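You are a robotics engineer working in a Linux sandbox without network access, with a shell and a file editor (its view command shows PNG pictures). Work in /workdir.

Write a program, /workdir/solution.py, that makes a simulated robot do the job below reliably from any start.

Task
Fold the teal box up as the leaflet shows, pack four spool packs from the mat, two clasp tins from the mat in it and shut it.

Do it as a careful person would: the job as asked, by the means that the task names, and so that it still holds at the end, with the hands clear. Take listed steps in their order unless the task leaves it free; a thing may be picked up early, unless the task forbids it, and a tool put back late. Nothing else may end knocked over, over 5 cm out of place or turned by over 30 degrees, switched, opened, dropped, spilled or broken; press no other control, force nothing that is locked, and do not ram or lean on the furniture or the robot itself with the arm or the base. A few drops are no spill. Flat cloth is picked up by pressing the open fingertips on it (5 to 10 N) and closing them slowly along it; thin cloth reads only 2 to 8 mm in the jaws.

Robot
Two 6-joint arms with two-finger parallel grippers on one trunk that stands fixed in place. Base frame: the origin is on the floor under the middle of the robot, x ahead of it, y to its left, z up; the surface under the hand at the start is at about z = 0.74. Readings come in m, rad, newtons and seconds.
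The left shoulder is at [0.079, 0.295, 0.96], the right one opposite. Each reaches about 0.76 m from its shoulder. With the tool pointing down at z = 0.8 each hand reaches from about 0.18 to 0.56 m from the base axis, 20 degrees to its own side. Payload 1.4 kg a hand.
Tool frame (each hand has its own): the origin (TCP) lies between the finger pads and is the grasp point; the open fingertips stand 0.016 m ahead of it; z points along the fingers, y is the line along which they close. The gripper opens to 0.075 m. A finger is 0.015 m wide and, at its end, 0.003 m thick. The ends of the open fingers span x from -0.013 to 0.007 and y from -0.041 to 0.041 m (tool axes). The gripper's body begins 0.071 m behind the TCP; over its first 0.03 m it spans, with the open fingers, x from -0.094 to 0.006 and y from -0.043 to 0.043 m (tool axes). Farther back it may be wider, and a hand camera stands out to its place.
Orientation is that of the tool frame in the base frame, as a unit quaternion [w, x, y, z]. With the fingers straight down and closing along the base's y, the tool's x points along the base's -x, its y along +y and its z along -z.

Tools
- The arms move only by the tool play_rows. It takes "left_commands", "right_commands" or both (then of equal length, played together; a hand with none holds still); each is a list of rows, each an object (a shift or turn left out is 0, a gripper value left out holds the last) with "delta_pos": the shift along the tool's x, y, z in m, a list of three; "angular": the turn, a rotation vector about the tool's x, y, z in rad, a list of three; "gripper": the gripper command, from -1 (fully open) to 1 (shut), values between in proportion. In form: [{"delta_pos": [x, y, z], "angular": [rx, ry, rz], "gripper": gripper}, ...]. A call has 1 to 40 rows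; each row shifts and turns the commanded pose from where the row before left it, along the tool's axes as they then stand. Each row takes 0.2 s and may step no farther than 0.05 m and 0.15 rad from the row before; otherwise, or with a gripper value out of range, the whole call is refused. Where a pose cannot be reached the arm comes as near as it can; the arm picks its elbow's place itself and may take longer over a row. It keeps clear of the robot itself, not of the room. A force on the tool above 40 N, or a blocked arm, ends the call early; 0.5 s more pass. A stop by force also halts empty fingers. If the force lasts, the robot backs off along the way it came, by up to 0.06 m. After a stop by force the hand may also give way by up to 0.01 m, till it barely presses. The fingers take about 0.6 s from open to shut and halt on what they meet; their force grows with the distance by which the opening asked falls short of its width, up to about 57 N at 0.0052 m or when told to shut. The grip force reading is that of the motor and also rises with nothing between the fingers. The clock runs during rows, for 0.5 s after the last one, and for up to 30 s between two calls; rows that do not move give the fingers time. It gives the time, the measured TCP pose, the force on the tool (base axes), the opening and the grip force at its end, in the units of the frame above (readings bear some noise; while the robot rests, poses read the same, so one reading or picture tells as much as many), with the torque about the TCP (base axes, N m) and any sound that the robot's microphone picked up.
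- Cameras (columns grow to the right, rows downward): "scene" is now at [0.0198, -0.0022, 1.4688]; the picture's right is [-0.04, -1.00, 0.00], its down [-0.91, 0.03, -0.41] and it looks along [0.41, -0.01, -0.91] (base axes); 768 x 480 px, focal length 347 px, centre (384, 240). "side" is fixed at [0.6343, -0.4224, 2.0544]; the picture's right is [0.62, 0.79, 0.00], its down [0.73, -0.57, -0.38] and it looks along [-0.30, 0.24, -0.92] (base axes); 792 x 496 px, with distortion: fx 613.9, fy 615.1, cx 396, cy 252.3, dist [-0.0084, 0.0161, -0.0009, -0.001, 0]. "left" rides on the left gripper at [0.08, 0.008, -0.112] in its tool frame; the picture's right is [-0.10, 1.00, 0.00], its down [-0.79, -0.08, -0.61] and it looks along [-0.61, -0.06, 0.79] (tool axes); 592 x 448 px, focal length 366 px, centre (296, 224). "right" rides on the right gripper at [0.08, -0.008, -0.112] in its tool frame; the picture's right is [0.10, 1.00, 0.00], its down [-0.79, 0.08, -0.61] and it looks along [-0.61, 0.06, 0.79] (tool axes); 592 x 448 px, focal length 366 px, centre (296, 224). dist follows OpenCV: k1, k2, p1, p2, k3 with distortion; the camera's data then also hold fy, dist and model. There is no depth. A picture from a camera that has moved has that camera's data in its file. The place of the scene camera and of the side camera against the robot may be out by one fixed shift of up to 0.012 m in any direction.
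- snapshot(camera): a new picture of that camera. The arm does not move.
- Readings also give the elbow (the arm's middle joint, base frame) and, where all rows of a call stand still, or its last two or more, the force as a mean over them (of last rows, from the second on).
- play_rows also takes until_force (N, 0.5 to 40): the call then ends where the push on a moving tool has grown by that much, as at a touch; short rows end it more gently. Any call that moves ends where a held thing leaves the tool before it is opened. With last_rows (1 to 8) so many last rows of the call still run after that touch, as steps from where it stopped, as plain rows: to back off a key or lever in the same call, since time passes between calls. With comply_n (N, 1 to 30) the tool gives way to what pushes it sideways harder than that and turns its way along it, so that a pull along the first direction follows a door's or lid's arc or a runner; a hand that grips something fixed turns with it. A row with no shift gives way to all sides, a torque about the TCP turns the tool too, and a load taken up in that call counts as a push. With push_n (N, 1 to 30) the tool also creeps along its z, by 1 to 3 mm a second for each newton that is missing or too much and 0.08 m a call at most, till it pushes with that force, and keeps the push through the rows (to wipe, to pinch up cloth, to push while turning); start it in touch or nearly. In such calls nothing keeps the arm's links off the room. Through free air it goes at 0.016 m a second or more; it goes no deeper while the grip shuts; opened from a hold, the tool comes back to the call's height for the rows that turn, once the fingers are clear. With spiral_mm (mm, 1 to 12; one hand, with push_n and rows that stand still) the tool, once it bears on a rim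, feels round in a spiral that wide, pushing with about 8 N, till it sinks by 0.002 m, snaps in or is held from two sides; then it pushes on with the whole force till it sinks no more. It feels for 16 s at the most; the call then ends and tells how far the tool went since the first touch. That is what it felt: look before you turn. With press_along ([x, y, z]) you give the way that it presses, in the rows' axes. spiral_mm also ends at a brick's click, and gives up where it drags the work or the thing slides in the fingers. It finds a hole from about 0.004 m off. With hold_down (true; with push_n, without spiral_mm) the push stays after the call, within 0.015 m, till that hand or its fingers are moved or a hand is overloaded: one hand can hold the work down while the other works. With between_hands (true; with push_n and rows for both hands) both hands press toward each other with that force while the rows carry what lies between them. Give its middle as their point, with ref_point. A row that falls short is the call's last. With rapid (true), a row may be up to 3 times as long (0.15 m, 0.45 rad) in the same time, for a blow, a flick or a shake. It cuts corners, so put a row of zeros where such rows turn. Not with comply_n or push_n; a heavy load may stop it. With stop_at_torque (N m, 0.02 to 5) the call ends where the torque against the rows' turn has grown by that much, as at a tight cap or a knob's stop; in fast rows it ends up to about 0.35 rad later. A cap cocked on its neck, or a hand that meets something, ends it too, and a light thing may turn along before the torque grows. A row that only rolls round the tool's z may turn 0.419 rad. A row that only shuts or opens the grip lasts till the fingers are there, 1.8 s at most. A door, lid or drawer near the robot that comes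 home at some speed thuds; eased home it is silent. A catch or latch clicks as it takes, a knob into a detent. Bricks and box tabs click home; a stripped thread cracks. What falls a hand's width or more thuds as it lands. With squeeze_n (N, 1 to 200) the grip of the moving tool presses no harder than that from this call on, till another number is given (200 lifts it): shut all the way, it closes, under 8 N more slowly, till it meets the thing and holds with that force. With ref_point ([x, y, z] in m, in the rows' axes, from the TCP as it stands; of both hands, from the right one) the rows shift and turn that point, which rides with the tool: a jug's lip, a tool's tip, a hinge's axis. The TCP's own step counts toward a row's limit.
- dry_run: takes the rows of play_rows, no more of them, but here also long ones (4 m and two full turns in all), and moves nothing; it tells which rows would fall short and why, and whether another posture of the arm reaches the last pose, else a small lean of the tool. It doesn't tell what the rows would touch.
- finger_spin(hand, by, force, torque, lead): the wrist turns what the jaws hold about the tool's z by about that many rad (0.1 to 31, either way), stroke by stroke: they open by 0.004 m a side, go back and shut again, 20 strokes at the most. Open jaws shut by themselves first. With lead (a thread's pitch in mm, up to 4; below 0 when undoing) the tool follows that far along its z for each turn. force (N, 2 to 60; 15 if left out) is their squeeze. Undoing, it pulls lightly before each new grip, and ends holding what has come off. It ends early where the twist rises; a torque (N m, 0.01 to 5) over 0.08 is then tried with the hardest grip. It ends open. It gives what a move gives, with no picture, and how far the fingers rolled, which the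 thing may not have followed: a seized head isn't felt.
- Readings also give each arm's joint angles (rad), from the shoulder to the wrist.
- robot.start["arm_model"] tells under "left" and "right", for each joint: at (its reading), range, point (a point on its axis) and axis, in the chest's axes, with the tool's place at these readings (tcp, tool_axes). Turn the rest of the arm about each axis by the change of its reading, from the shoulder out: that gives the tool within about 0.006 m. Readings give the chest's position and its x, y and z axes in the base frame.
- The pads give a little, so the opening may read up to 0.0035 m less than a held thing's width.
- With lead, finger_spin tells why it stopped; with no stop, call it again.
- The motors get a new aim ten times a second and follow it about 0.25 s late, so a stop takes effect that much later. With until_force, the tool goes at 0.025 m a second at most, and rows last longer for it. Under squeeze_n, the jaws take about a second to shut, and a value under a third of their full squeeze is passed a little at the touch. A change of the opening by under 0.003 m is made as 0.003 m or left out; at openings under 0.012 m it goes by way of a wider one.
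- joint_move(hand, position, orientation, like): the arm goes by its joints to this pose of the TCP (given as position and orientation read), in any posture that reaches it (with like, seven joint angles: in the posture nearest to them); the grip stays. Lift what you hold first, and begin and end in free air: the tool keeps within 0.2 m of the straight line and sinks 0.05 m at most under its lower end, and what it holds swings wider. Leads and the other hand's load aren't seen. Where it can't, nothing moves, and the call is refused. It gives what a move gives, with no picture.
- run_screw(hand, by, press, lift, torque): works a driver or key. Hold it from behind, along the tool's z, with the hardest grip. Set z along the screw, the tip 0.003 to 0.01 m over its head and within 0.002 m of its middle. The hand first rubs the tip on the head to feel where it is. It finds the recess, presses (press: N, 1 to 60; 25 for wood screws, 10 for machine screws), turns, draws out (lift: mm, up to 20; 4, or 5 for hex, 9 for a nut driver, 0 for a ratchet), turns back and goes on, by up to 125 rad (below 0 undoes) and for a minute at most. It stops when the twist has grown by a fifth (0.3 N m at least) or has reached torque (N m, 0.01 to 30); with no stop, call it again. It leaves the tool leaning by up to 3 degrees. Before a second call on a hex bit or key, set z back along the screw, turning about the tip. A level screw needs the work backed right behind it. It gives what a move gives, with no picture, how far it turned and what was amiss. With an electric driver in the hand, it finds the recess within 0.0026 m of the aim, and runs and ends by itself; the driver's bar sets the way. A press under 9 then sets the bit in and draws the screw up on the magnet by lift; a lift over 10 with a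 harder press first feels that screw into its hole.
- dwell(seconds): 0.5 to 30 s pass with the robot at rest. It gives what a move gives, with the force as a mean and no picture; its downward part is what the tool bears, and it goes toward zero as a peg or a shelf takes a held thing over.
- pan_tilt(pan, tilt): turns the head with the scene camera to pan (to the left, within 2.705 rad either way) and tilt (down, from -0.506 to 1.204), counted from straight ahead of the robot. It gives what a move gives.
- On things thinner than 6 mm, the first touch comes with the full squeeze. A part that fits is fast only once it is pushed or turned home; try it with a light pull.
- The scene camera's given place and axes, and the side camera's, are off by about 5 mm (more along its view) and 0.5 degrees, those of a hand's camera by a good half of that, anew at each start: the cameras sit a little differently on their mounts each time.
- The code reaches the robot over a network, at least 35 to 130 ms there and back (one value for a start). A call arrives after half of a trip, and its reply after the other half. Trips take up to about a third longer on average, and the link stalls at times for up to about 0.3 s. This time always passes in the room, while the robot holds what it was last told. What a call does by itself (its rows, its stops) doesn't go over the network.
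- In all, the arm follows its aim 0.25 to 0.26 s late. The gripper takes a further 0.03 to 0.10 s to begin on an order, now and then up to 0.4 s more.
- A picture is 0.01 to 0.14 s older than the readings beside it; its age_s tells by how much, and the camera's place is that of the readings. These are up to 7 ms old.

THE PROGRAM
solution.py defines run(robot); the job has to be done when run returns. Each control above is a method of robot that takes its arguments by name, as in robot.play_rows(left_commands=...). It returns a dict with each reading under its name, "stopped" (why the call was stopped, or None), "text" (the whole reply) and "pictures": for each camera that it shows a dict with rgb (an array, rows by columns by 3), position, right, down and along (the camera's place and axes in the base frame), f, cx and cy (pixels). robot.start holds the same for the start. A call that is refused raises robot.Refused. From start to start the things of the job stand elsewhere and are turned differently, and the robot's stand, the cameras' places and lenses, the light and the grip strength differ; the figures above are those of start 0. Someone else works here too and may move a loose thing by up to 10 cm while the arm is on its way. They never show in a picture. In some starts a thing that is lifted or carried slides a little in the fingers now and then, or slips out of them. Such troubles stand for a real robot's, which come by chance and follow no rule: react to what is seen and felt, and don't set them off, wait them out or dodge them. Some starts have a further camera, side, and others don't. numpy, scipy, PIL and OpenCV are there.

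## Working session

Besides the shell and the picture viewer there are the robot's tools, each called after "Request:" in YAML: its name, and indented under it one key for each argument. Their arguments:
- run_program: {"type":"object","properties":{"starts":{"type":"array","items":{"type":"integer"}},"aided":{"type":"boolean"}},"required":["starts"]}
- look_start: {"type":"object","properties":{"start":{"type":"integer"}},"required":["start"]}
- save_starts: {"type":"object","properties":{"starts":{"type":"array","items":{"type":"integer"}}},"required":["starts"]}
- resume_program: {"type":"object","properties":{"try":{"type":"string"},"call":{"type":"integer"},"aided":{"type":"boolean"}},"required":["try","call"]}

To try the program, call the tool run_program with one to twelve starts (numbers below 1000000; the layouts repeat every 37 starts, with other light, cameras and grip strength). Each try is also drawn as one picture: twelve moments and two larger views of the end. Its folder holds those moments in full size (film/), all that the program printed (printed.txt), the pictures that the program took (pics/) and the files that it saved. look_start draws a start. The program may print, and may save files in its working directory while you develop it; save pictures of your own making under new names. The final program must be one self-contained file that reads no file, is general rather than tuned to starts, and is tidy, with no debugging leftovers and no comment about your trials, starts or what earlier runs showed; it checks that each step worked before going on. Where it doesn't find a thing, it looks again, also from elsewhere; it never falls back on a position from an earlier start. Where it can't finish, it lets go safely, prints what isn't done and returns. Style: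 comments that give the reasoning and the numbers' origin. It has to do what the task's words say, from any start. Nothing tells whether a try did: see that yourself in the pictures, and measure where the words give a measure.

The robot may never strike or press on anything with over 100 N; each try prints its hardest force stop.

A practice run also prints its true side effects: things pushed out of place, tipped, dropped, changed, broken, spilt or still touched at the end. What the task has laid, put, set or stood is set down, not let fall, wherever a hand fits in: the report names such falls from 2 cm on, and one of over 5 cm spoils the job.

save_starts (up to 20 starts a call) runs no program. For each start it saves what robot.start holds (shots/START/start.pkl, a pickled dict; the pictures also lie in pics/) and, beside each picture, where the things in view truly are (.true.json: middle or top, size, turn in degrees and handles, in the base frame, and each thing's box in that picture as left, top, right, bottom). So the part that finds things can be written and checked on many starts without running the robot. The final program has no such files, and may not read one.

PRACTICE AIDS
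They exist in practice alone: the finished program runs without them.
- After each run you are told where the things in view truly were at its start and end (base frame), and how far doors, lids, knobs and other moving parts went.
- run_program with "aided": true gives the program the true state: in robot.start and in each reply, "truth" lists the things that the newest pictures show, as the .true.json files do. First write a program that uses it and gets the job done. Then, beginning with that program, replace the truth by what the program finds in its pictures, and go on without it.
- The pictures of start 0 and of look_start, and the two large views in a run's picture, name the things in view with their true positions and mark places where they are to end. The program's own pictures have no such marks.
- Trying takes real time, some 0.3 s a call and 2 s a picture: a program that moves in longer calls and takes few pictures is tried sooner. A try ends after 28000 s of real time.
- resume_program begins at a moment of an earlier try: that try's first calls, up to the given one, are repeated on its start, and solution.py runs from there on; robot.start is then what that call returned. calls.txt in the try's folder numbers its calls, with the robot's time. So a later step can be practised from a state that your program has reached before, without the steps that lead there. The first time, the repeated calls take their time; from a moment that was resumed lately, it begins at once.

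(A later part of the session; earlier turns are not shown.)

```bash
cd /workdir; cat mk.sh; wc -l dev/*.py | tail -70; cat dev/k0.py dev/l2.py
```

```text
#!/bin/bash
# mk.sh start files...
s=$1; shift; cd /workdir; cat $(for f in "$@"; do echo dev/$f.py; done) > solution.py && python3 dev/mock.py $s | tail -${T:-2}
    35 dev/base0.py
    20 dev/e1.py
    29 dev/e10.py
    31 dev/e11.py
    32 dev/e12.py
    33 dev/e13.py
    10 dev/e14.py
    19 dev/e15.py
    22 dev/e16.py
    13 dev/e17.py
    21 dev/e18.py
    19 dev/e19.py
    29 dev/e2.py
    10 dev/e20.py
    20 dev/e21.py
    10 dev/e22.py
    19 dev/e23.py
    15 dev/e24.py
    25 dev/e25.py
     8 dev/e26.py
    19 dev/e27.py
     9 dev/e28.py
     9 dev/e29.py
    34 dev/e3.py
    16 dev/e4.py
    28 dev/e5.py
    21 dev/e6.py
    25 dev/e7.py
    19 dev/e8.py
    23 dev/e9.py
    26 dev/f1.py
    52 dev/f2.py
    68 dev/f3.py
    89 dev/f4.py
   138 dev/f5.py
    94 dev/f6.py
    20 dev/geo.py
    36 dev/k0.py
    26 dev/kin.py
   119 dev/l1.py
   140 dev/l2.py
    44 dev/m0.py
    29 dev/mock.py
    13 dev/mon.py
    18 dev/rect.py
    17 dev/summ.py
     6 dev/t0.py
    17 dev/t1.py
    15 dev/t10.py
    18 dev/t11.py
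    24 dev/t12.py
    19 dev/t13.py
    24 dev/t14.py
    14 dev/t2.py
    33 dev/t3.py
    15 dev/t4.py
    42 dev/t5.py
    14 dev/t6.py
     7 dev/t7.py
    11 dev/t8.py
    15 dev/t9.py
  1826 total
import numpy as np, cv2, pickle, time
from scipy.spatial.transform import Rotation as Rot
D=np.radians
def quat_R(q): return Rot.from_quat([q[1], q[2], q[3], q[0]]).as_matrix()
def Rx(a): c,s=np.cos(a),np.sin(a); return np.array([[1,0,0],[0,c,-s],[0,s,c]])
def Ry(a): c,s=np.cos(a),np.sin(a); return np.array([[c,0,s],[0,1,0],[-s,0,c]])
def Rz(a): c,s=np.cos(a),np.sin(a); return np.array([[c,-s,0],[s,c,0],[0,0,1]])
def rotvec(R): return Rot.from_matrix(R).as_rotvec()
def expm(v): return Rot.from_rotvec(v).as_matrix()
DOWN = np.array([[-1.,0,0],[0,1,0],[0,0,-1]])
BASE={'left':np.array([0.06,0.3,0.96]),'right':np.array([0.06,-0.3,0.96])}
TOOL0=np.array([[0,0,1.],[0,1,0],[-1,0,0]])
QLO=np.array([-2.58,-1.535,0.035-np.pi/2,-1.535,-1.535,-2.059]); QHI=np.array([2.58,2.059,3.054-np.pi/2,1.535,1.535,2.059])
def fk(h,q,full=False):
    R1=Rz(q[0]); p2=BASE[h]+R1@[0.02,0,0]; R2=R1@Ry(q[1]); p3=p2+R2@[0,0,0.264]
    R3=R2@Ry(q[2]); p4=p3+R3@[0.245,0,0.06]; R4=R3@Ry(q[3]); p5=p4+R4@[0.074,0,0]
    R5=R4@Rz(q[4]); R6=R5@Rx(q[5]); p=p5+R6@[0.1663,0,-0.044]
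    if full: return p,R6@TOOL0,np.array([BASE[h],p2,p3,p4,p5,p5]),np.array([R1[:,2],R1[:,1],R1[:,1],R1[:,1],R4[:,2],R5[:,0]])
    return p,R6@TOOL0
def jac(h,q):
    p,R,P,A=fk(h,q,True); return np.vstack([np.cross(A,p-P).T,A.T])
L2=np.hypot(0.245,0.06); A2=np.arctan2(0.06,0.245)
def ik(h,p,R):
    w=p-R@[0.044,0,0.1663]-BASE[h]; q1=np.arctan2(w[1],w[0]); M=Rz(-q1)@R@TOOL0.T
    z=M[:,0]; q5=np.arcsin(np.clip(z[1],-1,1)); pitch=np.arctan2(-z[2],z[0])
    if pitch<-np.pi/2: pitch+=2*np.pi
    N=Rz(-q5)@Ry(-pitch)@M; q6=np.arctan2(N[2,1],N[1,1])
    r=np.hypot(w[0],w[1])-0.02-0.074*np.cos(pitch); zz=w[2]+0.074*np.sin(pitch); d=np.hypot(r,zz)
    c=(0.264**2+d*d-L2*L2)/(2*0.264*d)
    if abs(c)>1: return None
    q2=np.arctan2(r,zz)-np.arccos(c)
    er,ez=r-0.264*np.sin(q2),zz-0.264*np.cos(q2); f=np.arctan2(-ez,er)+A2
    return np.array([q1,q2,f-q2,pitch-f,q5,q6])
def qread(h,r):
    a=r[h+'_joint angles']; s=1 if h=='right' else -1
    return np.array([s*a[0],a[1],a[3]-np.pi/2,a[4],-s*(a[5]-np.pi/2),s*a[6]])

FRIC=np.array([0.0085,0.022,0.020,0.021,0.020,0.014])
MR={'left':expm([-0.4966,-0.5472,1.6017]),'right':expm([-0.5334,-0.4836,1.4156])}
MT={'left':np.array([0.08,0.0078,-0.1115]),'right':np.array([0.08,-0.0078,-0.1115])}
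SAG=np.array([0,0.0015,0.0005,0.009,0.009,0]); LASH=np.array([0.003,0.0005,0,0.001,0.001,0]); FLEX=np.array([0,0,0.001,0.008,0.010,0.010]); UP=np.array([0,0,1.])
KP=np.array([80,80,80,10,10,10.]); TIP=0.016; ZT=0.74
def gtorque(h,q):
    p,R,P,A=fk(h,q,True)
    com=np.array([(P[1]+P[2])/2,(P[2]+P[3])/2,(P[3]+P[4])/2,P[4],P[4]+R[:,2]*0.07]); m=np.array([1.2,0.9,0.45,0.4,0.7])*9.8
    out=np.zeros(6)
    for j in range(6):
        k=max(0,j-1); d=(m[k:,None]*(com[k:]-P[j])).sum(0); out[j]=A[j,1]*d[0]-A[j,0]*d[1]
    return out
class Arm:
    def __init__(s,h,r):
        s.h=h; s.dq=np.zeros(6); s.shift=np.zeros(3); s.mr=np.zeros(3); s.mt=np.zeros(3); s.dir=np.zeros(6); s.bias=np.zeros(6); s.wr=np.zeros(6)
        s.read(r); s.cmd=(np.array(r[h+'_position']),quat_R(r[h+'_orientation'])); s.qdes=s.q.copy(); s.qcmd=s.q.copy(); s.gap=s.gap_now
        s.goal=s.pose()
    def read(s,r):
        h=s.h; s.q=qread(h,r); s.gap_now=r[h+'_finger_gap']; s.F=np.array(r[h+'_wrist_force']); s.gf=r[h+'_gripper_force']
        for _ in range(1):
            p,R=fk(h,s.q); J=jac(h,s.q); e=np.r_[np.array(r[h+'_position'])-p,rotvec(quat_R(r[h+'_orientation'])@R.T)]
            W=1/np.array([1e-4]*3+[1e-3]*3)**2; s.q=s.q+np.linalg.solve(J.T@(J*W[:,None])+np.eye(6)/5e-4**2,J.T@(W*e))
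    def actual(s,q):
        q=q+s.dq+SAG*gtorque(s.h,q); J=jac(s.h,q)
        return q+J.T@np.linalg.solve(J@J.T+np.eye(6)*1e-4,np.r_[s.shift,0,0,0])
    def true_of(s,q,d=0):
        p,R=fk(s.h,s.actual(q)); return p+R[:,2]*TIP,R
    def pose(s):
        e=s.qcmd-s.q; return s.true_of(s.q-LASH*np.tanh(e/0.005)-FLEX*KP*e)
    def solve(s,p,R):
        q=ik(s.h,p-s.shift-R[:,2]*TIP,R)
        if q is None: return None
        q=q-s.dq; q=q-SAG*gtorque(s.h,q)
        for _ in range(2):
            p1,R1=s.true_of(q); w=rotvec(R@R1.T); q=q+np.linalg.solve(jac(s.h,q+s.dq),np.r_[p-p1-np.cross(w,R[:,2]*TIP),w])
        return q if q[2]>-0.92 and (q>QLO).all() and (q<QHI).all() else None
    def row(s,q,gap,wr=None):
        if wr is not None: s.wr=wr
        push=0
        if s.wr.any():
            qa=s.actual(q); R=fk(s.h,qa)[1]; push=jac(s.h,qa).T@np.r_[s.wr[:3],s.wr[3:]+np.cross(R[:,2]*TIP,s.wr[:3])]*(1/KP+FLEX)
            tw=jac(s.h,q)@push; push=push*min(1,0.085/np.linalg.norm(tw[:3]),0.28/np.linalg.norm(tw[3:]))
        s.dir=np.clip(s.dir+(q-s.qdes)/0.003,-1,1); s.qdes=q
        s.qcmd=np.clip(q+(FRIC*(1+FLEX*KP)+LASH)*s.dir+s.bias+push,QLO,QHI); p,R=fk(s.h,s.qcmd); p0,R0=s.cmd
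        d=R0.T@(p-p0); a=rotvec(R0.T@R); k=min(1,0.0495/(np.linalg.norm(d)+1e-9),0.148/(np.linalg.norm(a)+1e-9))
        d,a=d*k,a*k; s.cmd=(p0+R0@d,R0@expm(a)); s.gap=gap
        return {'delta_pos':d.tolist(),'angular':a.tolist(),'gripper':float(np.clip(1-2*gap/0.075,-1,1))}
LOG=[]
class Count:
    def __init__(s,r): s.__dict__.update(r=r,n=0)
    def __getattr__(s,k):
        def f(**kw): s.n+=1; return getattr(s.r,k)(**kw)
        return f
class Bot:
    def __init__(s,robot):
        s.r=Count(robot); s.last=robot.start; s.arm={h:Arm(h,robot.start) for h in('left','right')}; s.L=s.arm['left']; s.R=s.arm['right']
    @property
    def n(s): return s.r.n
    def save(s): pickle.dump({h:A.__dict__ for h,A in s.arm.items()},open(f'state{s.n}.pkl','wb'))
    def load(s,run,n):
        import glob
        for h,d in pickle.load(open(glob.glob(f'/workdir/runs/{run}*/state{n}.pkl')[0],'rb')).items(): s.arm[h].__dict__.update(d)
        s.r.n=n
    def play(s,Q,**kw):
        n=max(len(v) for v in Q.values()); i0=0
        while i0<n:
            a={h+'_commands':[s.arm[h].row(*v[min(i,len(v)-1)]) for i in range(i0,min(n,i0+40))] for h,v in Q.items()}
            s.last=r=s.r.play_rows(**a,**kw)
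            for A in s.arm.values(): A.read(r)
            odd=[(k,v) for k,v in r.items() if k not in KNOWN and 'allow a turn' not in k and not k.startswith(('left_','right_'))]
            if r['stopped'] or odd: print('   !',s.n,str(r['stopped'] or [(k[:16],v) for k,v in odd])[:170])
            if r['stopped'] or any('reach' in k for k,v in odd):
                for h,A in s.arm.items():
                    if h in Q: A.cmd=fk(h,A.q); A.qcmd=A.q.copy()
                if 'held thing' in str(r['stopped']): i0+=int(r['stopped'].split()[3]); continue
                for h in Q:
                    A=s.arm[h]; A.qdes=A.q.copy(); A.goal=A.pose(); A.dir[:]=0; A.wr=np.zeros(6)
                raise RuntimeError('stopped')
            i0+=40
        s.save(); return True
    def line(s,h,pts,v=0.015,w=0.09,gv=0.006):
        A=s.arm[h]; p0,R0=A.goal; g0=A.gap; w0=A.wr; out=[]
        for t in pts:
            p,R=np.array(t[0],float),t[1]; g=t[2] if len(t)>2 else g0; a=rotvec(R0.T@R); w1=np.r_[t[3],0,0,0][:6] if len(t)>3 else np.zeros(6)
            n=max(1,int(np.ceil(max(np.linalg.norm(w1[:3]-w0[:3])/3,np.linalg.norm(p-p0)/v,np.linalg.norm(a)/w,abs(g-g0)/gv)-1e-6)))
            for i in range(1,n+1):
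                q=A.solve(p0+(p-p0)*i/n,R0@expm(a*i/n))
                if q is None or (q<QLO).any() or (q>QHI).any(): raise RuntimeError(f'unreachable {h} {p} {q}')
                out.append((q,g0+(g-g0)*i/n,w0+(w1-w0)*i/n))
            p0,R0,g0,w0=p,R,g,w1
        A.goal=(p0,R0); return out
    def go(s,left=None,right=None,v=0.015,w=0.09,gv=0.006,**kw):
        Q={h:s.line(h,t if isinstance(t,list) else [t],v,w,gv) for h,t in(('left',left),('right',right)) if t is not None}
        return s.play({h:x+[x[-1]] for h,x in Q.items()},**kw)
    def jgo(s,left=None,right=None):
        Q={}
        for h,t in(('left',left),('right',right)):
            if t is None: continue
            A=s.arm[h]; q=t if isinstance(t,np.ndarray) else A.solve(np.array(t[0],float),t[1]); g=t[2] if not isinstance(t,np.ndarray) and len(t)>2 else A.gap
            if q is None or (q<QLO).any() or (q>QHI).any(): raise RuntimeError(f'unreachable {h} {t} {q}')
            tw=jac(h,(q+A.qdes)/2)@(q-A.qdes); n=int(max(np.linalg.norm(tw[:3])/0.025,np.linalg.norm(tw[3:])/0.09))+3
            Q[h]=[(A.qdes+(q-A.qdes)*min(1,i/(n-1)),g,np.zeros(6)) for i in range(1,n+1)]; A.goal=A.true_of(q,0*q); A.bias[:]=0
        return s.play(Q)
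    def trim(s,*hs,n=2):
        for _ in range(n):
            Q={}
            for h in hs:
                A=s.arm[h]; e=A.qdes+LASH*A.dir-A.q; use=np.abs(e)>np.array([.001,.0012,.0012,.003,.003,.005])
                if not use.any(): continue
                A.bias+=np.where(use,e,0); A.dir=np.where(use,np.sign(e),A.dir); Q[h]=[(A.qdes,A.gap)]*2
            if Q: s.play(Q)
    def snap(s,c): return s.r.snapshot(camera=c)['pictures'][c]
    def truth(s):
        T={t['name'][9:]:t for t in s.last.get('truth',[]) if t['name'].startswith('teal box')}
        b=T.get('',{}); B=true_frame(s) if b else None
        return (f"[{B.o[0]*1000:.0f} {B.o[1]*1000:.0f} {np.degrees(B.a):.0f}] "+(f"tilt{b.get('tilt')} " if b.get('tilt') else '') if b else '')+' '.join(f"{''.join(w[0] for w in k.split())}={t['now']:.0f}" for k,t in sorted(T.items()) if 'now' in t and abs(t['now'])>1.5)
    def say(s,tag,h):
        A=s.arm[h]; p,R=A.pose(); print(s.n,tag,'e',((p-A.goal[0])*1000).round().astype(int),'g%.1f/%.0f'%(A.gap_now*1000,A.gf),'F',A.F.round().astype(int),s.truth())
KNOWN={'arm_model','stops so far','stopped','text','clock','chest position','chest axes','head pan, tilt','truth','pictures'}
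PARK={'left':np.array([0.6,0.1,0,1.4,0,0]),'right':np.array([-0.7,0.1,0,1.4,0,0])}
def cal9(b):
    b.R.dq=D([0.28,-1.52,0.1,-5.94,0.32,-2.74]); b.R.shift=np.array([-24.05,0,-0.4])/1000; b.R.mr=D([-0.43,0.13,0.16]); b.R.mt=np.array([-0.2,-2.8,-0.3])/1000
    b.L.dq=D([0.61,-0.95,-0.19,0.18,-1.88,-5.81]); b.L.shift=np.array([-1.3,5.2,-1.7])/1000; b.L.mr=D([-0.05,0.01,-0.08]); b.L.mt=np.array([-2.85,1,1.1])/1000
    for A in b.arm.values(): A.goal=A.pose()
def tool(z,x):
    z=np.array(z,float); z/=np.linalg.norm(z); x=np.array(x,float); x-=z*(x@z); x/=np.linalg.norm(x); return np.array([x,np.cross(z,x),z]).T
class Frame:
    def __init__(s,x,y,a): s.o=np.array([x,y,ZT]); s.a=a; s.R=Rz(a); s.u,s.v,s.z=s.R.T
    def p(s,u,v,z): return s.o+s.R@[u,v,z]
def true_frame(b):
    t=[t for t in b.last['truth'] if t['name']=='teal box'][0]; return Frame(t['centre'][0],t['centre'][1],D(t['yaw']%360-180))
def hull(h,q):
    """balls round the arm, as the robot's own check on the other arm sees it"""
    p,R,J,A=fk(h,q,True); T=lambda *v:p+R@v
    S=[(p,T(-0.03,0,-0.07),0.008),(T(-0.044,-0.04,-0.136),T(-0.044,0.04,-0.136),0.015),(T(-0.072,0,-0.09),T(-0.016,0,-0.09),0.018),(T(-0.044,0,-0.11),J[4],0.025),(J[3],J[4],0.041),(J[2],J[3],0.047),(T(0.08,0,-0.115),T(0,0,-0.13),0.012),(J[3],J[3],0.053),(J[4]-A[4]*0.009,J[4]+A[4]*0.065,0.034)]
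    t=np.linspace(0,1,7)[:,None]; return np.vstack([a+(b-a)*t for a,b,r in S]),np.repeat([r for a,b,r in S],7)
def apart(a,b):
    from scipy.spatial.distance import cdist
    return (cdist(a[0],b[0])-a[1][:,None]-b[1]).min()
```

```bash
cd /workdir; cat dev/f6.py dev/e29.py; cat dev/mock.py
```

```text
def ang(b,name): return ([t['now'] for t in b.last['truth'] if t['name']=='teal box '+name]+[0])[0]
OPEN=0.078
def leaned(x,lean): return tool(-UP,x)@Ry(D(-lean))
class Crease:
    def __init__(s,o,e,x,L,lean=0):
        s.o,s.e,s.L=np.array(o),np.array(e),L; s.a=np.cross(e,UP); s.R0=leaned(x,lean); s.sy=np.sign(s.R0[:,1]@e)
    def at(s,d,t,g,N=0,dz=0,cmd=None,k=1,H=0):
        """inner tip d inside the hinge, tilt t (deg), true gap g"""
        R=expm(s.a*D(t))@s.R0; half=R[:,1]*s.sy*g/2; F=-UP*N-s.e*H
        return (s.o-s.e*d+UP*(0.003+dz+0.002*max(0,np.sin(D(t))))+half,R,max(0,(g if cmd is None else cmd)-0.003),np.r_[F,np.cross(-half*k,F)])
    def grip(s,t,r,g=0,N=0):
        """tips astride the panel r from the hinge, the panel along the fingers"""
        R=expm(s.a*D(t))@s.R0; w=UP*np.cos(D(t))-s.e*np.sin(D(t))
        return (s.o+UP*0.0015+w*r,R,g,-N*(w+UP)/2)
    def inner(s,A):
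        p,R=A.pose(); g=A.gap_now+0.003; q=p-R[:,1]*s.sy*g/2-s.o
        return -q@s.e,q[2],np.degrees(np.arctan2(R[:,1]@UP*s.sy,R[:,1]@s.e*s.sy)),g
def tell(b,C,tag,h):
    A=b.arm[h]; d,z,t,g=C.inner(A); print(b.n,tag,'d%.0f z%.0f t%.0f g%.0f/%.0f H%.0f N%.0f'%(d*1000,z*1000,t,g*1000,A.gf,A.F@C.e,A.F[2]),b.truth())
def land(b,h,C,d,g,N,first,up=0,k=0.3):
    A=b.arm[h]; t=-np.degrees(0.003/g)
    if first: b.jgo(**{h:C.at(d,t,g,0,0.03+up)})
    b.go(**{h:C.at(d,t,g,0,0.008)},v=0.01,gv=0.012); e=C.inner(A)[0]-d
    b.go(**{h:[C.at(d-e,t,g,0,-0.004),C.at(d-e,t,g,N,-0.004,k=k)]},v=0.008); return C.inner(A)[0],t
def letgo(b,h,C,N):
    A=b.arm[h]; d,_,t,g=C.inner(A); A.gap=A.gap_now; d=max(d,0)
    b.go(**{h:[C.at(d,t*0.8,min(OPEN,g+0.025),N/3,-0.004),C.at(d+0.004,t*0.5,OPEN,0,0.004),C.at(d+0.008,0,OPEN,0,0.01)]},gv=0.012,w=0.14,squeeze_n=200); tell(b,C,'   off',h)
def crack(b,h,C,first=True,N=19,S=14,H=4,top=15):
    go=lambda x,**kw: b.go(**{h:x},**kw); z=-0.004; g0=min(OPEN,C.L+0.030)
    d,t0=land(b,h,C,g0-C.L-0.006,g0,N,first); cmd=d+C.L-0.012
    go([C.at(d,t0,g0,N,z,k=0.3,cmd=cmd,H=H)]*3,gv=0.005,squeeze_n=S); tell(b,C,'shut',h)
    d,_,_,g=C.inner(b.arm[h]); go([C.at(d,t,g,N,z,cmd=cmd,H=H) for t in np.arange(t0+1,top,1.2)],gv=1,squeeze_n=S); tell(b,C,' crack',h); letgo(b,h,C,N)
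def valley(b,h,C,th0,top,first=False,N=14,S=12,H=3):
    go=lambda x,**kw: b.go(**{h:x},**kw); z=-0.004; out=C.L*np.cos(D(th0)); g0=C.L+0.016
    d,t0=land(b,h,C,0.008,g0,6,first,C.L*np.sin(D(th0))); g=out-0.002; cmd=g-0.002
    go([C.at(0,t0,g+0.003,6,z,k=0.6,H=1),C.at(-0.002,t0,g,N,z,cmd=cmd,H=H)]+[C.at(-0.002,t0,g,N,z,cmd=cmd,H=H)]*2,gv=0.0045,squeeze_n=S); tell(b,C,'shut',h)
    d,_,_,g=C.inner(b.arm[h]); W=[C.at(d,t,g,N,z,cmd=cmd,H=H) for t in np.linspace(t0,top,int(top/3)+2)[1:]]
    go(W+[W[-1]]*8,gv=1,squeeze_n=S); tell(b,C,' valley',h); letgo(b,h,C,N)
def erect(b,h,C,th0,top,first=False,hold=3,dbg=0):
    A=b.arm[h]; go=lambda x,**kw: b.go(**{h:x},**kw); out=C.L*np.cos(D(th0)); o=min(0.026,C.L*np.sin(D(th0))-0.001); z0=C.L*np.sin(D(th0))-0.001-o; g0=out+0.020; t=-2
    if first: b.jgo(**{h:C.at(0.008,t,g0,0,0.03+C.L*np.sin(D(th0)))})
    go(C.at(0.008,t,g0,0,z0+0.008),v=0.01,gv=0.012); e=C.inner(A)[0]-0.008; go(C.at(0.008-e,t,g0,3*(z0==0),z0-0.003),v=0.008)
    W=[]
    for g in np.r_[np.arange(g0-0.004,0.004,-0.0035),0.003]:
        th=max(D(th0),np.arctan2(o,g-0.003)); x=min(C.L*np.cos(th)+0.0015,(out+g)/2+0.002) if th>D(th0) else (out+g)/2+0.001
        W.append(C.at(g-x,t,g,4,C.L*np.sin(th)-o-0.007,k=0))
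    for k in range(0,len(W),dbg or 99):
        go(W[k:k+(dbg or 99)],gv=1,squeeze_n=200); tell(b,C,' erect',h)
    r=C.L-o-0.003; W=[C.grip(t,r,0,4) for t in np.linspace(0,top,int(top/5)+2)]
    go(W+[W[-1]]*int(hold/0.2),w=0.11); tell(b,C,' top',h)
    go([C.grip(top*0.4,r+0.002),C.grip(0,r+0.004,0.04),C.grip(0,C.L+0.025,0.04)],w=0.12,gv=0.012,v=0.02); tell(b,C,'   off',h)
def most(A,C,t1):
    while t1>0 and any(A.solve(*x[:2]) is None for x in(C.at(0,t1+2,0.05),C.grip(t1+2,0.03))): t1-=2
    return t1
def rise(b,h,dz=0.07):
    p,R=b.arm[h].goal; b.go(**{h:(p+UP*dz,R)},v=0.025)
def pin(b,h,p,R,N,gap=0):
    go=lambda x,**kw: b.go(**{h:x},**kw)
    b.jgo(**{h:(p+UP*0.08,R,gap)}); go((p+UP*0.008,R,gap),v=0.012); go([(p-UP*0.004,R,gap),(p-UP*0.004,R,gap,-UP*N)],v=0.008); b.say('pin',h)
def unpin(b,h,up=0.08):
    p,R=b.arm[h].goal; b.go(**{h:[(p,R),(p+UP*up,R)]},v=0.02)
def start(robot):
    b=Bot(robot); cal9(b); b.jgo(left=PARK['left'],right=PARK['right']); b.r.pan_tilt(pan=-0.2,tilt=1.152); b.snap('scene'); b.jgo(right=PARK['right']); return b
def carry(b,h,B,T,side=-1,v=0.0,wall=81,xs=-1):
    A=b.arm[h]; off=0.035/np.tan(D(wall))
    def at(F,z,g,o=0): return (F.p((0.0965+o)*side,v,z),tool(-UP,F.v*xs),g)
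    b.jgo(**{h:at(B,0.075,0.05,off)}); b.go(**{h:[at(B,0.03,0.05,off),at(B,0.03,0)]},gv=0.012,squeeze_n=25)
    b.go(**{h:at(T,0.03,0)},v=0.012,w=0.05); b.go(**{h:[at(T,0.03,0.045,off/2),at(T,0.08,0.045,off/2)]},gv=0.012,squeeze_n=200); b.say('carried',h)
    if type(b.r.r).__name__=='Mock': b.r.r.place(T)
class Ear:
    def __init__(s,B,su,sv,flip):
        s.P,s.Q=B.u*su,-B.v*sv; s.o=B.p(0.0965*su,0.083*sv,0.003); s.flip=flip; s.pin=s.o-0.028*s.P+0.026*s.Q
    def at(s,psi,g,N=0,dz=0,cmd=None,t=5):
        e=s.P*np.cos(D(psi))-s.Q*np.sin(D(psi)); a=np.cross(e,UP); R=expm(a*D(t))@tool(-UP,a*s.flip)@Ry(D(-22)); half=(e*np.cos(D(t))+UP*np.sin(D(t)))*g/2; F=-UP*N
        return (s.pin+UP*dz+half,R,max(0,(g if cmd is None else cmd)-0.003),np.r_[F,np.cross(-half,F)])
    def tip(s,A):
        p,R=A.pose(); y=R[:,1]*np.sign(R[:,1]@(s.P*0.42-s.Q*0.9)); return p-y*(A.gap_now+0.003)/2
EARPATH=((30,0.076),(50,0.068),(70,0.056),(90,0.042),(100,0.030))
def ear(b,h,B,su,sv,N=9):
    A=b.arm[h]; go=lambda x,**kw: b.go(**{h:x},**kw); z=-0.004
    def margin(E):
        Q=[A.solve(*E.at(p,g,0,dz)[:2]) for p,g in EARPATH for dz in(0,0.075)]
        return -9 if any(q is None for q in Q) else min(min(q[2]+0.92,(q-QLO).min(),(QHI-q).min()) for q in Q)
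    E=max((Ear(B,su,sv,f) for f in(1,-1)),key=margin); print('ear',su,sv,E.flip,margin(E))
    b.jgo(**{h:E.at(30,0.076,0,0.075)}); go(E.at(30,0.076,0,0.008),v=0.012); e=E.tip(A)-E.pin; e[2]=0; pin=E.pin.copy(); E.pin=pin-e
    go([E.at(30,0.076,0,z),E.at(30,0.076,N,z)],v=0.008); b.say('pinned %s'%((E.tip(A)-pin)*1000).round(),h)
    go([E.at(p,g,N,z) for p,g in EARPATH[1:]],w=0.11,gv=0.008); b.say('swept %s'%((E.tip(A)-pin)*1000).round(),h)
    go([E.at(100,0.012,N,z,cmd=0.004)]*16,gv=0.006,squeeze_n=6); b.say('held %s'%((E.tip(A)-pin)*1000).round(),h)
    A.gap=A.gap_now; go([E.at(100,0.05,N/2,z),E.at(100,0.05,0,0.005),E.at(100,0.05,0,0.08)],gv=0.012,v=0.02,squeeze_n=200); b.say('off',h)
def begin(robot,run,n):
    np.set_printoptions(precision=4,suppress=True,linewidth=200)
    mock=type(robot).__name__=='Mock'
    if mock or not run: return start(robot),mock
    b=Bot(robot); cal9(b); b.load(run,n); return b,mock
def run(robot):
    b,mock=begin(robot,'057',56); h='right'; A=b.R
    if mock: b.r.r.place(Frame(0.369,-0.150,0))
    def far(): B=true_frame(b); return Crease(B.p(0.0965,0,0),B.u,-B.v,0.053)
    def wing(s): B=true_frame(b); return Crease(B.p(0.092*s,-0.235,0),B.u*s,-B.v,0.0447)
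    erect(b,h,far(),17,46,dbg=4,first=mock)
    for s,name in((1,'left lid wing'),(-1,'right lid wing')):
        crack(b,h,wing(s)); tm=most(A,wing(s),45); print('tmax',tm)
        valley(b,h,wing(s),ang(b,name) or 8,min(tm,40)); erect(b,h,wing(s),ang(b,name) or 20,tm,dbg=5)
# kinematic stand-in for the robot: catches unreachable poses and typos before a real try
import sys,pickle,json,glob,copy,numpy as np
ns={}; exec(open('/workdir/dev/k0.py').read(),ns)
class Mock:
    class Refused(Exception): pass
    def __init__(s,n):
        s.start=pickle.load(open(f'/workdir/shots/{n}/start.pkl','rb')); th={}
        for f in glob.glob(f'/workdir/shots/{n}/pics/*.true.json'):
            for t in json.load(open(f))['things']: th[t['name'],tuple(t.get('centre',t.get('top',[])))]=t
        s.start['truth']=list(th.values()); s.r=dict(s.start); s.n=0; s.rows=0
        s.pose={h:[np.array(s.r[h+'_position']),ns['quat_R'](s.r[h+'_orientation'])] for h in('left','right')}
    def play_rows(s,**kw):
        s.n+=1
        for h in('left','right'):
            for row in kw.get(h+'_commands') or []:
                p,R=s.pose[h]; s.pose[h]=[p+R@row['delta_pos'],R@ns['expm'](row['angular'])]; s.r[h+'_finger_gap']=(1-row['gripper'])*0.0375
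            p,R=s.pose[h]; q=ns['ik'](h,p,R); k=1 if h=='right' else -1
            s.r[h+'_position']=p.tolist(); s.r[h+'_orientation']=np.roll(ns['Rot'].from_matrix(R).as_quat(),1).tolist()
            s.r[h+'_joint angles']=[k*q[0],q[1],0,q[2]+np.pi/2,q[3],-k*q[4]+np.pi/2,k*q[5]]
        s.r['stopped']=None; s.r['pictures']={}; return dict(s.r)
    def place(s,T):
        for t in s.start['truth']:
            if t['name']=='teal box': t['centre']=list(T.o); t['yaw']=np.degrees(T.a)+180
    def snapshot(s,camera): return {'pictures':s.start['pictures']}
    def pan_tilt(s,**k): return dict(s.r)
    def dwell(s,**k): return dict(s.r)
if __name__=='__main__':
    import runpy,os; os.makedirs('/tmp/mock',exist_ok=True); os.chdir('/tmp/mock')
    m=Mock(int(sys.argv[1])); G={}; exec(compile(open('/workdir/solution.py').read().replace('+s.bias+push','+s.bias').replace('FRIC=np.array(','FRIC=0*np.array('),'solution.py','exec'),G); G['run'](m); print('calls',m.n)
```

Request:
resume_program:
  try: "057_start9"
  call: 56
  aided: true

```text
start 9: the program ran to its end; ended at 248 s after 47 calls; force stops 0; side effects: none; picture: runs/059_start9/film.png
truly, at the start (base frame, m): teal box middle [0.397, -0.143, 0.741], turned -173.0 degrees; spool pack middle [0.456, 0.171, 0.759], turned -85.0 degrees; teal box inside top [0.397, -0.145, 0.743], turned -173.0 degrees; spool pack middle [0.368, 0.173, 0.759], turned -96.0 degrees; spool pack middle [0.371, 0.267, 0.759], turned -87.0 degrees; spool pack middle [0.459, 0.265, 0.759], turned -93.0 degrees; clasp tin middle [0.544, 0.169, 0.756], turned -91.0 degrees; clasp tin middle [0.547, 0.263, 0.756], turned -91.0 degrees; teal box right front ear middle [0.262, -0.046, 0.741], turned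 to -0.0 degrees (shut 90.0, open 0.0); teal box wall top middle [0.38, -0.001, 0.741], turned to -0.0 degrees (shut 90.0, open 0.0); teal box front wall middle [0.384, -0.03, 0.741], turned to -0.0 degrees (shut 90.0, open 0.0); teal box inner wall middle [0.377, 0.028, 0.741], turned to -0.0 degrees (shut 90.0, open 0.0); teal box right side middle [0.275, -0.157, 0.741], turned to 0.0 degrees (shut 90.0, open 0.0); mat middle [0.457, 0.218, 0.742], turned -91.0 degrees; teal box right back ear middle [0.288, -0.269, 0.741], turned to 0.0 degrees (shut 90.0, open 0.0); teal box left front ear middle [0.506, -0.017, 0.741], turned to -0.0 degrees (shut 90.0, open 0.0)
truly, at the end (base frame, m): teal box middle [0.406, -0.152, 0.741], turned 180.0 degrees; spool pack middle [0.456, 0.171, 0.759], turned -85.0 degrees; teal box inside top [0.406, -0.154, 0.743], turned 180.0 degrees; spool pack middle [0.368, 0.173, 0.759], turned -96.0 degrees; spool pack middle [0.371, 0.267, 0.759], turned -87.0 degrees; spool pack middle [0.459, 0.265, 0.759], turned -93.0 degrees; clasp tin middle [0.544, 0.169, 0.756], turned -91.0 degrees; clasp tin middle [0.547, 0.263, 0.756], turned -91.0 degrees; teal box right lid wing middle [0.301, -0.377, 0.758], turned to 51.7 degrees (shut 90.0, open 0.0); teal box right back ear middle [0.302, -0.264, 0.767], turned to -0.8 degrees (shut 90.0, open 0.0); teal box lid middle [0.405, -0.373, 0.742], turned to -0.0 degrees (shut 90.0, open 0.0); teal box lid flap middle [0.405, -0.477, 0.742], turned to 0.3 degrees (shut 90.0, open 0.0); teal box back wall middle [0.406, -0.265, 0.742], turned to 0.0 degrees (shut 90.0, open 0.0); teal box left lid wing middle [0.503, -0.377, 0.761], turned to 75.7 degrees (shut 90.0, open 0.0); teal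 box right side middle [0.303, -0.152, 0.767], turned to 75.6 degrees (shut 90.0, open 0.0); teal box left back ear middle [0.509, -0.265, 0.767], turned to -1.1 degrees (shut 90.0, open 0.0)
truly, parts that move: teal box right front ear turns from 90 (shut) to 0 (open) degrees: -0 at the start, -0 to -0 on the way, -0 at the end; teal box wall top turns from 90 (shut) to 0 (open) degrees: -0 at the start, -0.1 to -0 on the way, 0 at the end; teal box front wall turns from 90 (shut) to 0 (open) degrees: -0 at the start, -0 to 0.7 on the way, 0.1 at the end; teal box inner wall turns from 90 (shut) to 0 (open) degrees: -0 at the start, -0.1 to -0 on the way, -0 at the end; teal box right side turns from 90 (shut) to 0 (open) degrees: 0 at the start, 0 to 76.6 on the way, 75.6 at the end; teal box right back ear turns from 90 (shut) to 0 (open) degrees: 0 at the start, -0.9 to 0 on the way, -0.8 at the end; teal box left front ear turns from 90 (shut) to 0 (open) degrees: -0 at the start, -2.9 to 0.5 on the way, -1.2 at the end; teal box lid flap turns from 90 (shut) to 0 (open) degrees: 0 at the start, 0 to 0.3 on the way, 0.3 at the end
59  erect d5 z3 t-3 g57/4 H-4 N10 [370 -150 0] ls=17
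60  erect d-7 z6 t-2 g43/6 H-5 N3 [368 -150 0] ls=22
61  erect d-15 z13 t-2 g30/8 H-0 N2 [367 -150 0] ls=32
62  erect d-16 z28 t-3 g16/16 H3 N2 [367 -150 0] ls=53
63  erect d-2 z39 t-1 g5/53 H7 N5 [373 -149 0] ls=89 rs=76
64  top d27 z26 t47 g5/53 H-2 N8 [369 -146 -1] lbe=-3 lfe=-3 ls=137 rs=76
65    off d22 z74 t-1 g43/0 H-1 N-4 [381 -143 -1] ls=77 rs=76
69 shut d25 z3 t-2 g72/11 H12 N18 [382 -143 0] ls=77
70  crack d22 z2 t14 g57/0 H7 N12 [381 -143 -1] llw=7 ls=77
71    off d25 z15 t1 g78/0 H-10 N1 [381 -143 -1] llw=7 ls=77
tmax 45
74 shut d-1 z3 t-3 g45/10 H-2 N15 [381 -143 -1] llw=9 ls=77
75  valley d-1 z4 t41 g43/10 H1 N15 [379 -143 -1] llw=52 ls=77
76    off d7 z14 t0 g78/0 H-12 N1 [380 -143 0] llw=25 ls=77
79  erect d2 z3 t-2 g43/2 H5 N10 [380 -144 0] llw=27 ls=76
   ! 80 stopped in row 6 (right hand): the held thing left the tool; the commanded pose is now the measured one
80  erect d-10 z14 t-2 g24/5 H2 N0 [376 -145 0] llw=40 ls=76
   ! 81 stopped in row 6 (right hand): the held thing left the tool; the commanded pose is now the measured one
81  erect d0 z29 t-3 g8/8 H1 N1 [373 -145 0] llw=75 ls=76
82  erect d1 z30 t-1 g8/10 H9 N6 [373 -145 0] llw=76 ls=76
83  top d20 z16 t45 g5/53 H1 N6 [375 -146 0] llw=135 ls=76
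84    off d23 z69 t-1 g43/0 H-1 N-4 [395 -147 0] llw=76 ls=76
88 shut d15 z3 t-3 g57/4 H-0 N21 [398 -148 0] llw=76 rs=76
89  crack d13 z3 t15 g55/0 H9 N24 [398 -148 0] llw=76 rs=76
90    off d16 z12 t0 g78/0 H-5 N-3 [398 -148 0] llw=76 rs=76
tmax 35
93 shut d1 z3 t-4 g44/14 H-0 N14 [398 -148 0] llw=76 rs=76
94  valley d-1 z5 t36 g44/9 H10 N17 [398 -148 0] llw=76 rlw=39 rs=76
95    off d5 z11 t1 g78/0 H-6 N-3 [397 -148 -1] llw=76 rlw=16 rs=76
98  erect d3 z3 t-3 g45/0 H5 N19 [397 -149 0] llw=76 rlw=11 rs=76
99  erect d-8 z8 t-2 g29/10 H3 N3 [398 -149 0] llw=76 rlw=20 rs=76
100  erect d-12 z26 t-2 g12/28 H2 N2 [402 -150 -1] llw=76 rlw=49 rs=76
101  erect d-5 z28 t0 g11/25 H7 N8 [409 -150 -1] llw=76 rlw=54 rs=76
102  top d16 z35 t37 g10/20 H5 N9 [409 -150 -1] llw=76 rlw=94 rs=76
103    off d24 z73 t-0 g43/0 H0 N-4 [406 -152 0] llw=76 rlw=52 rs=76
```

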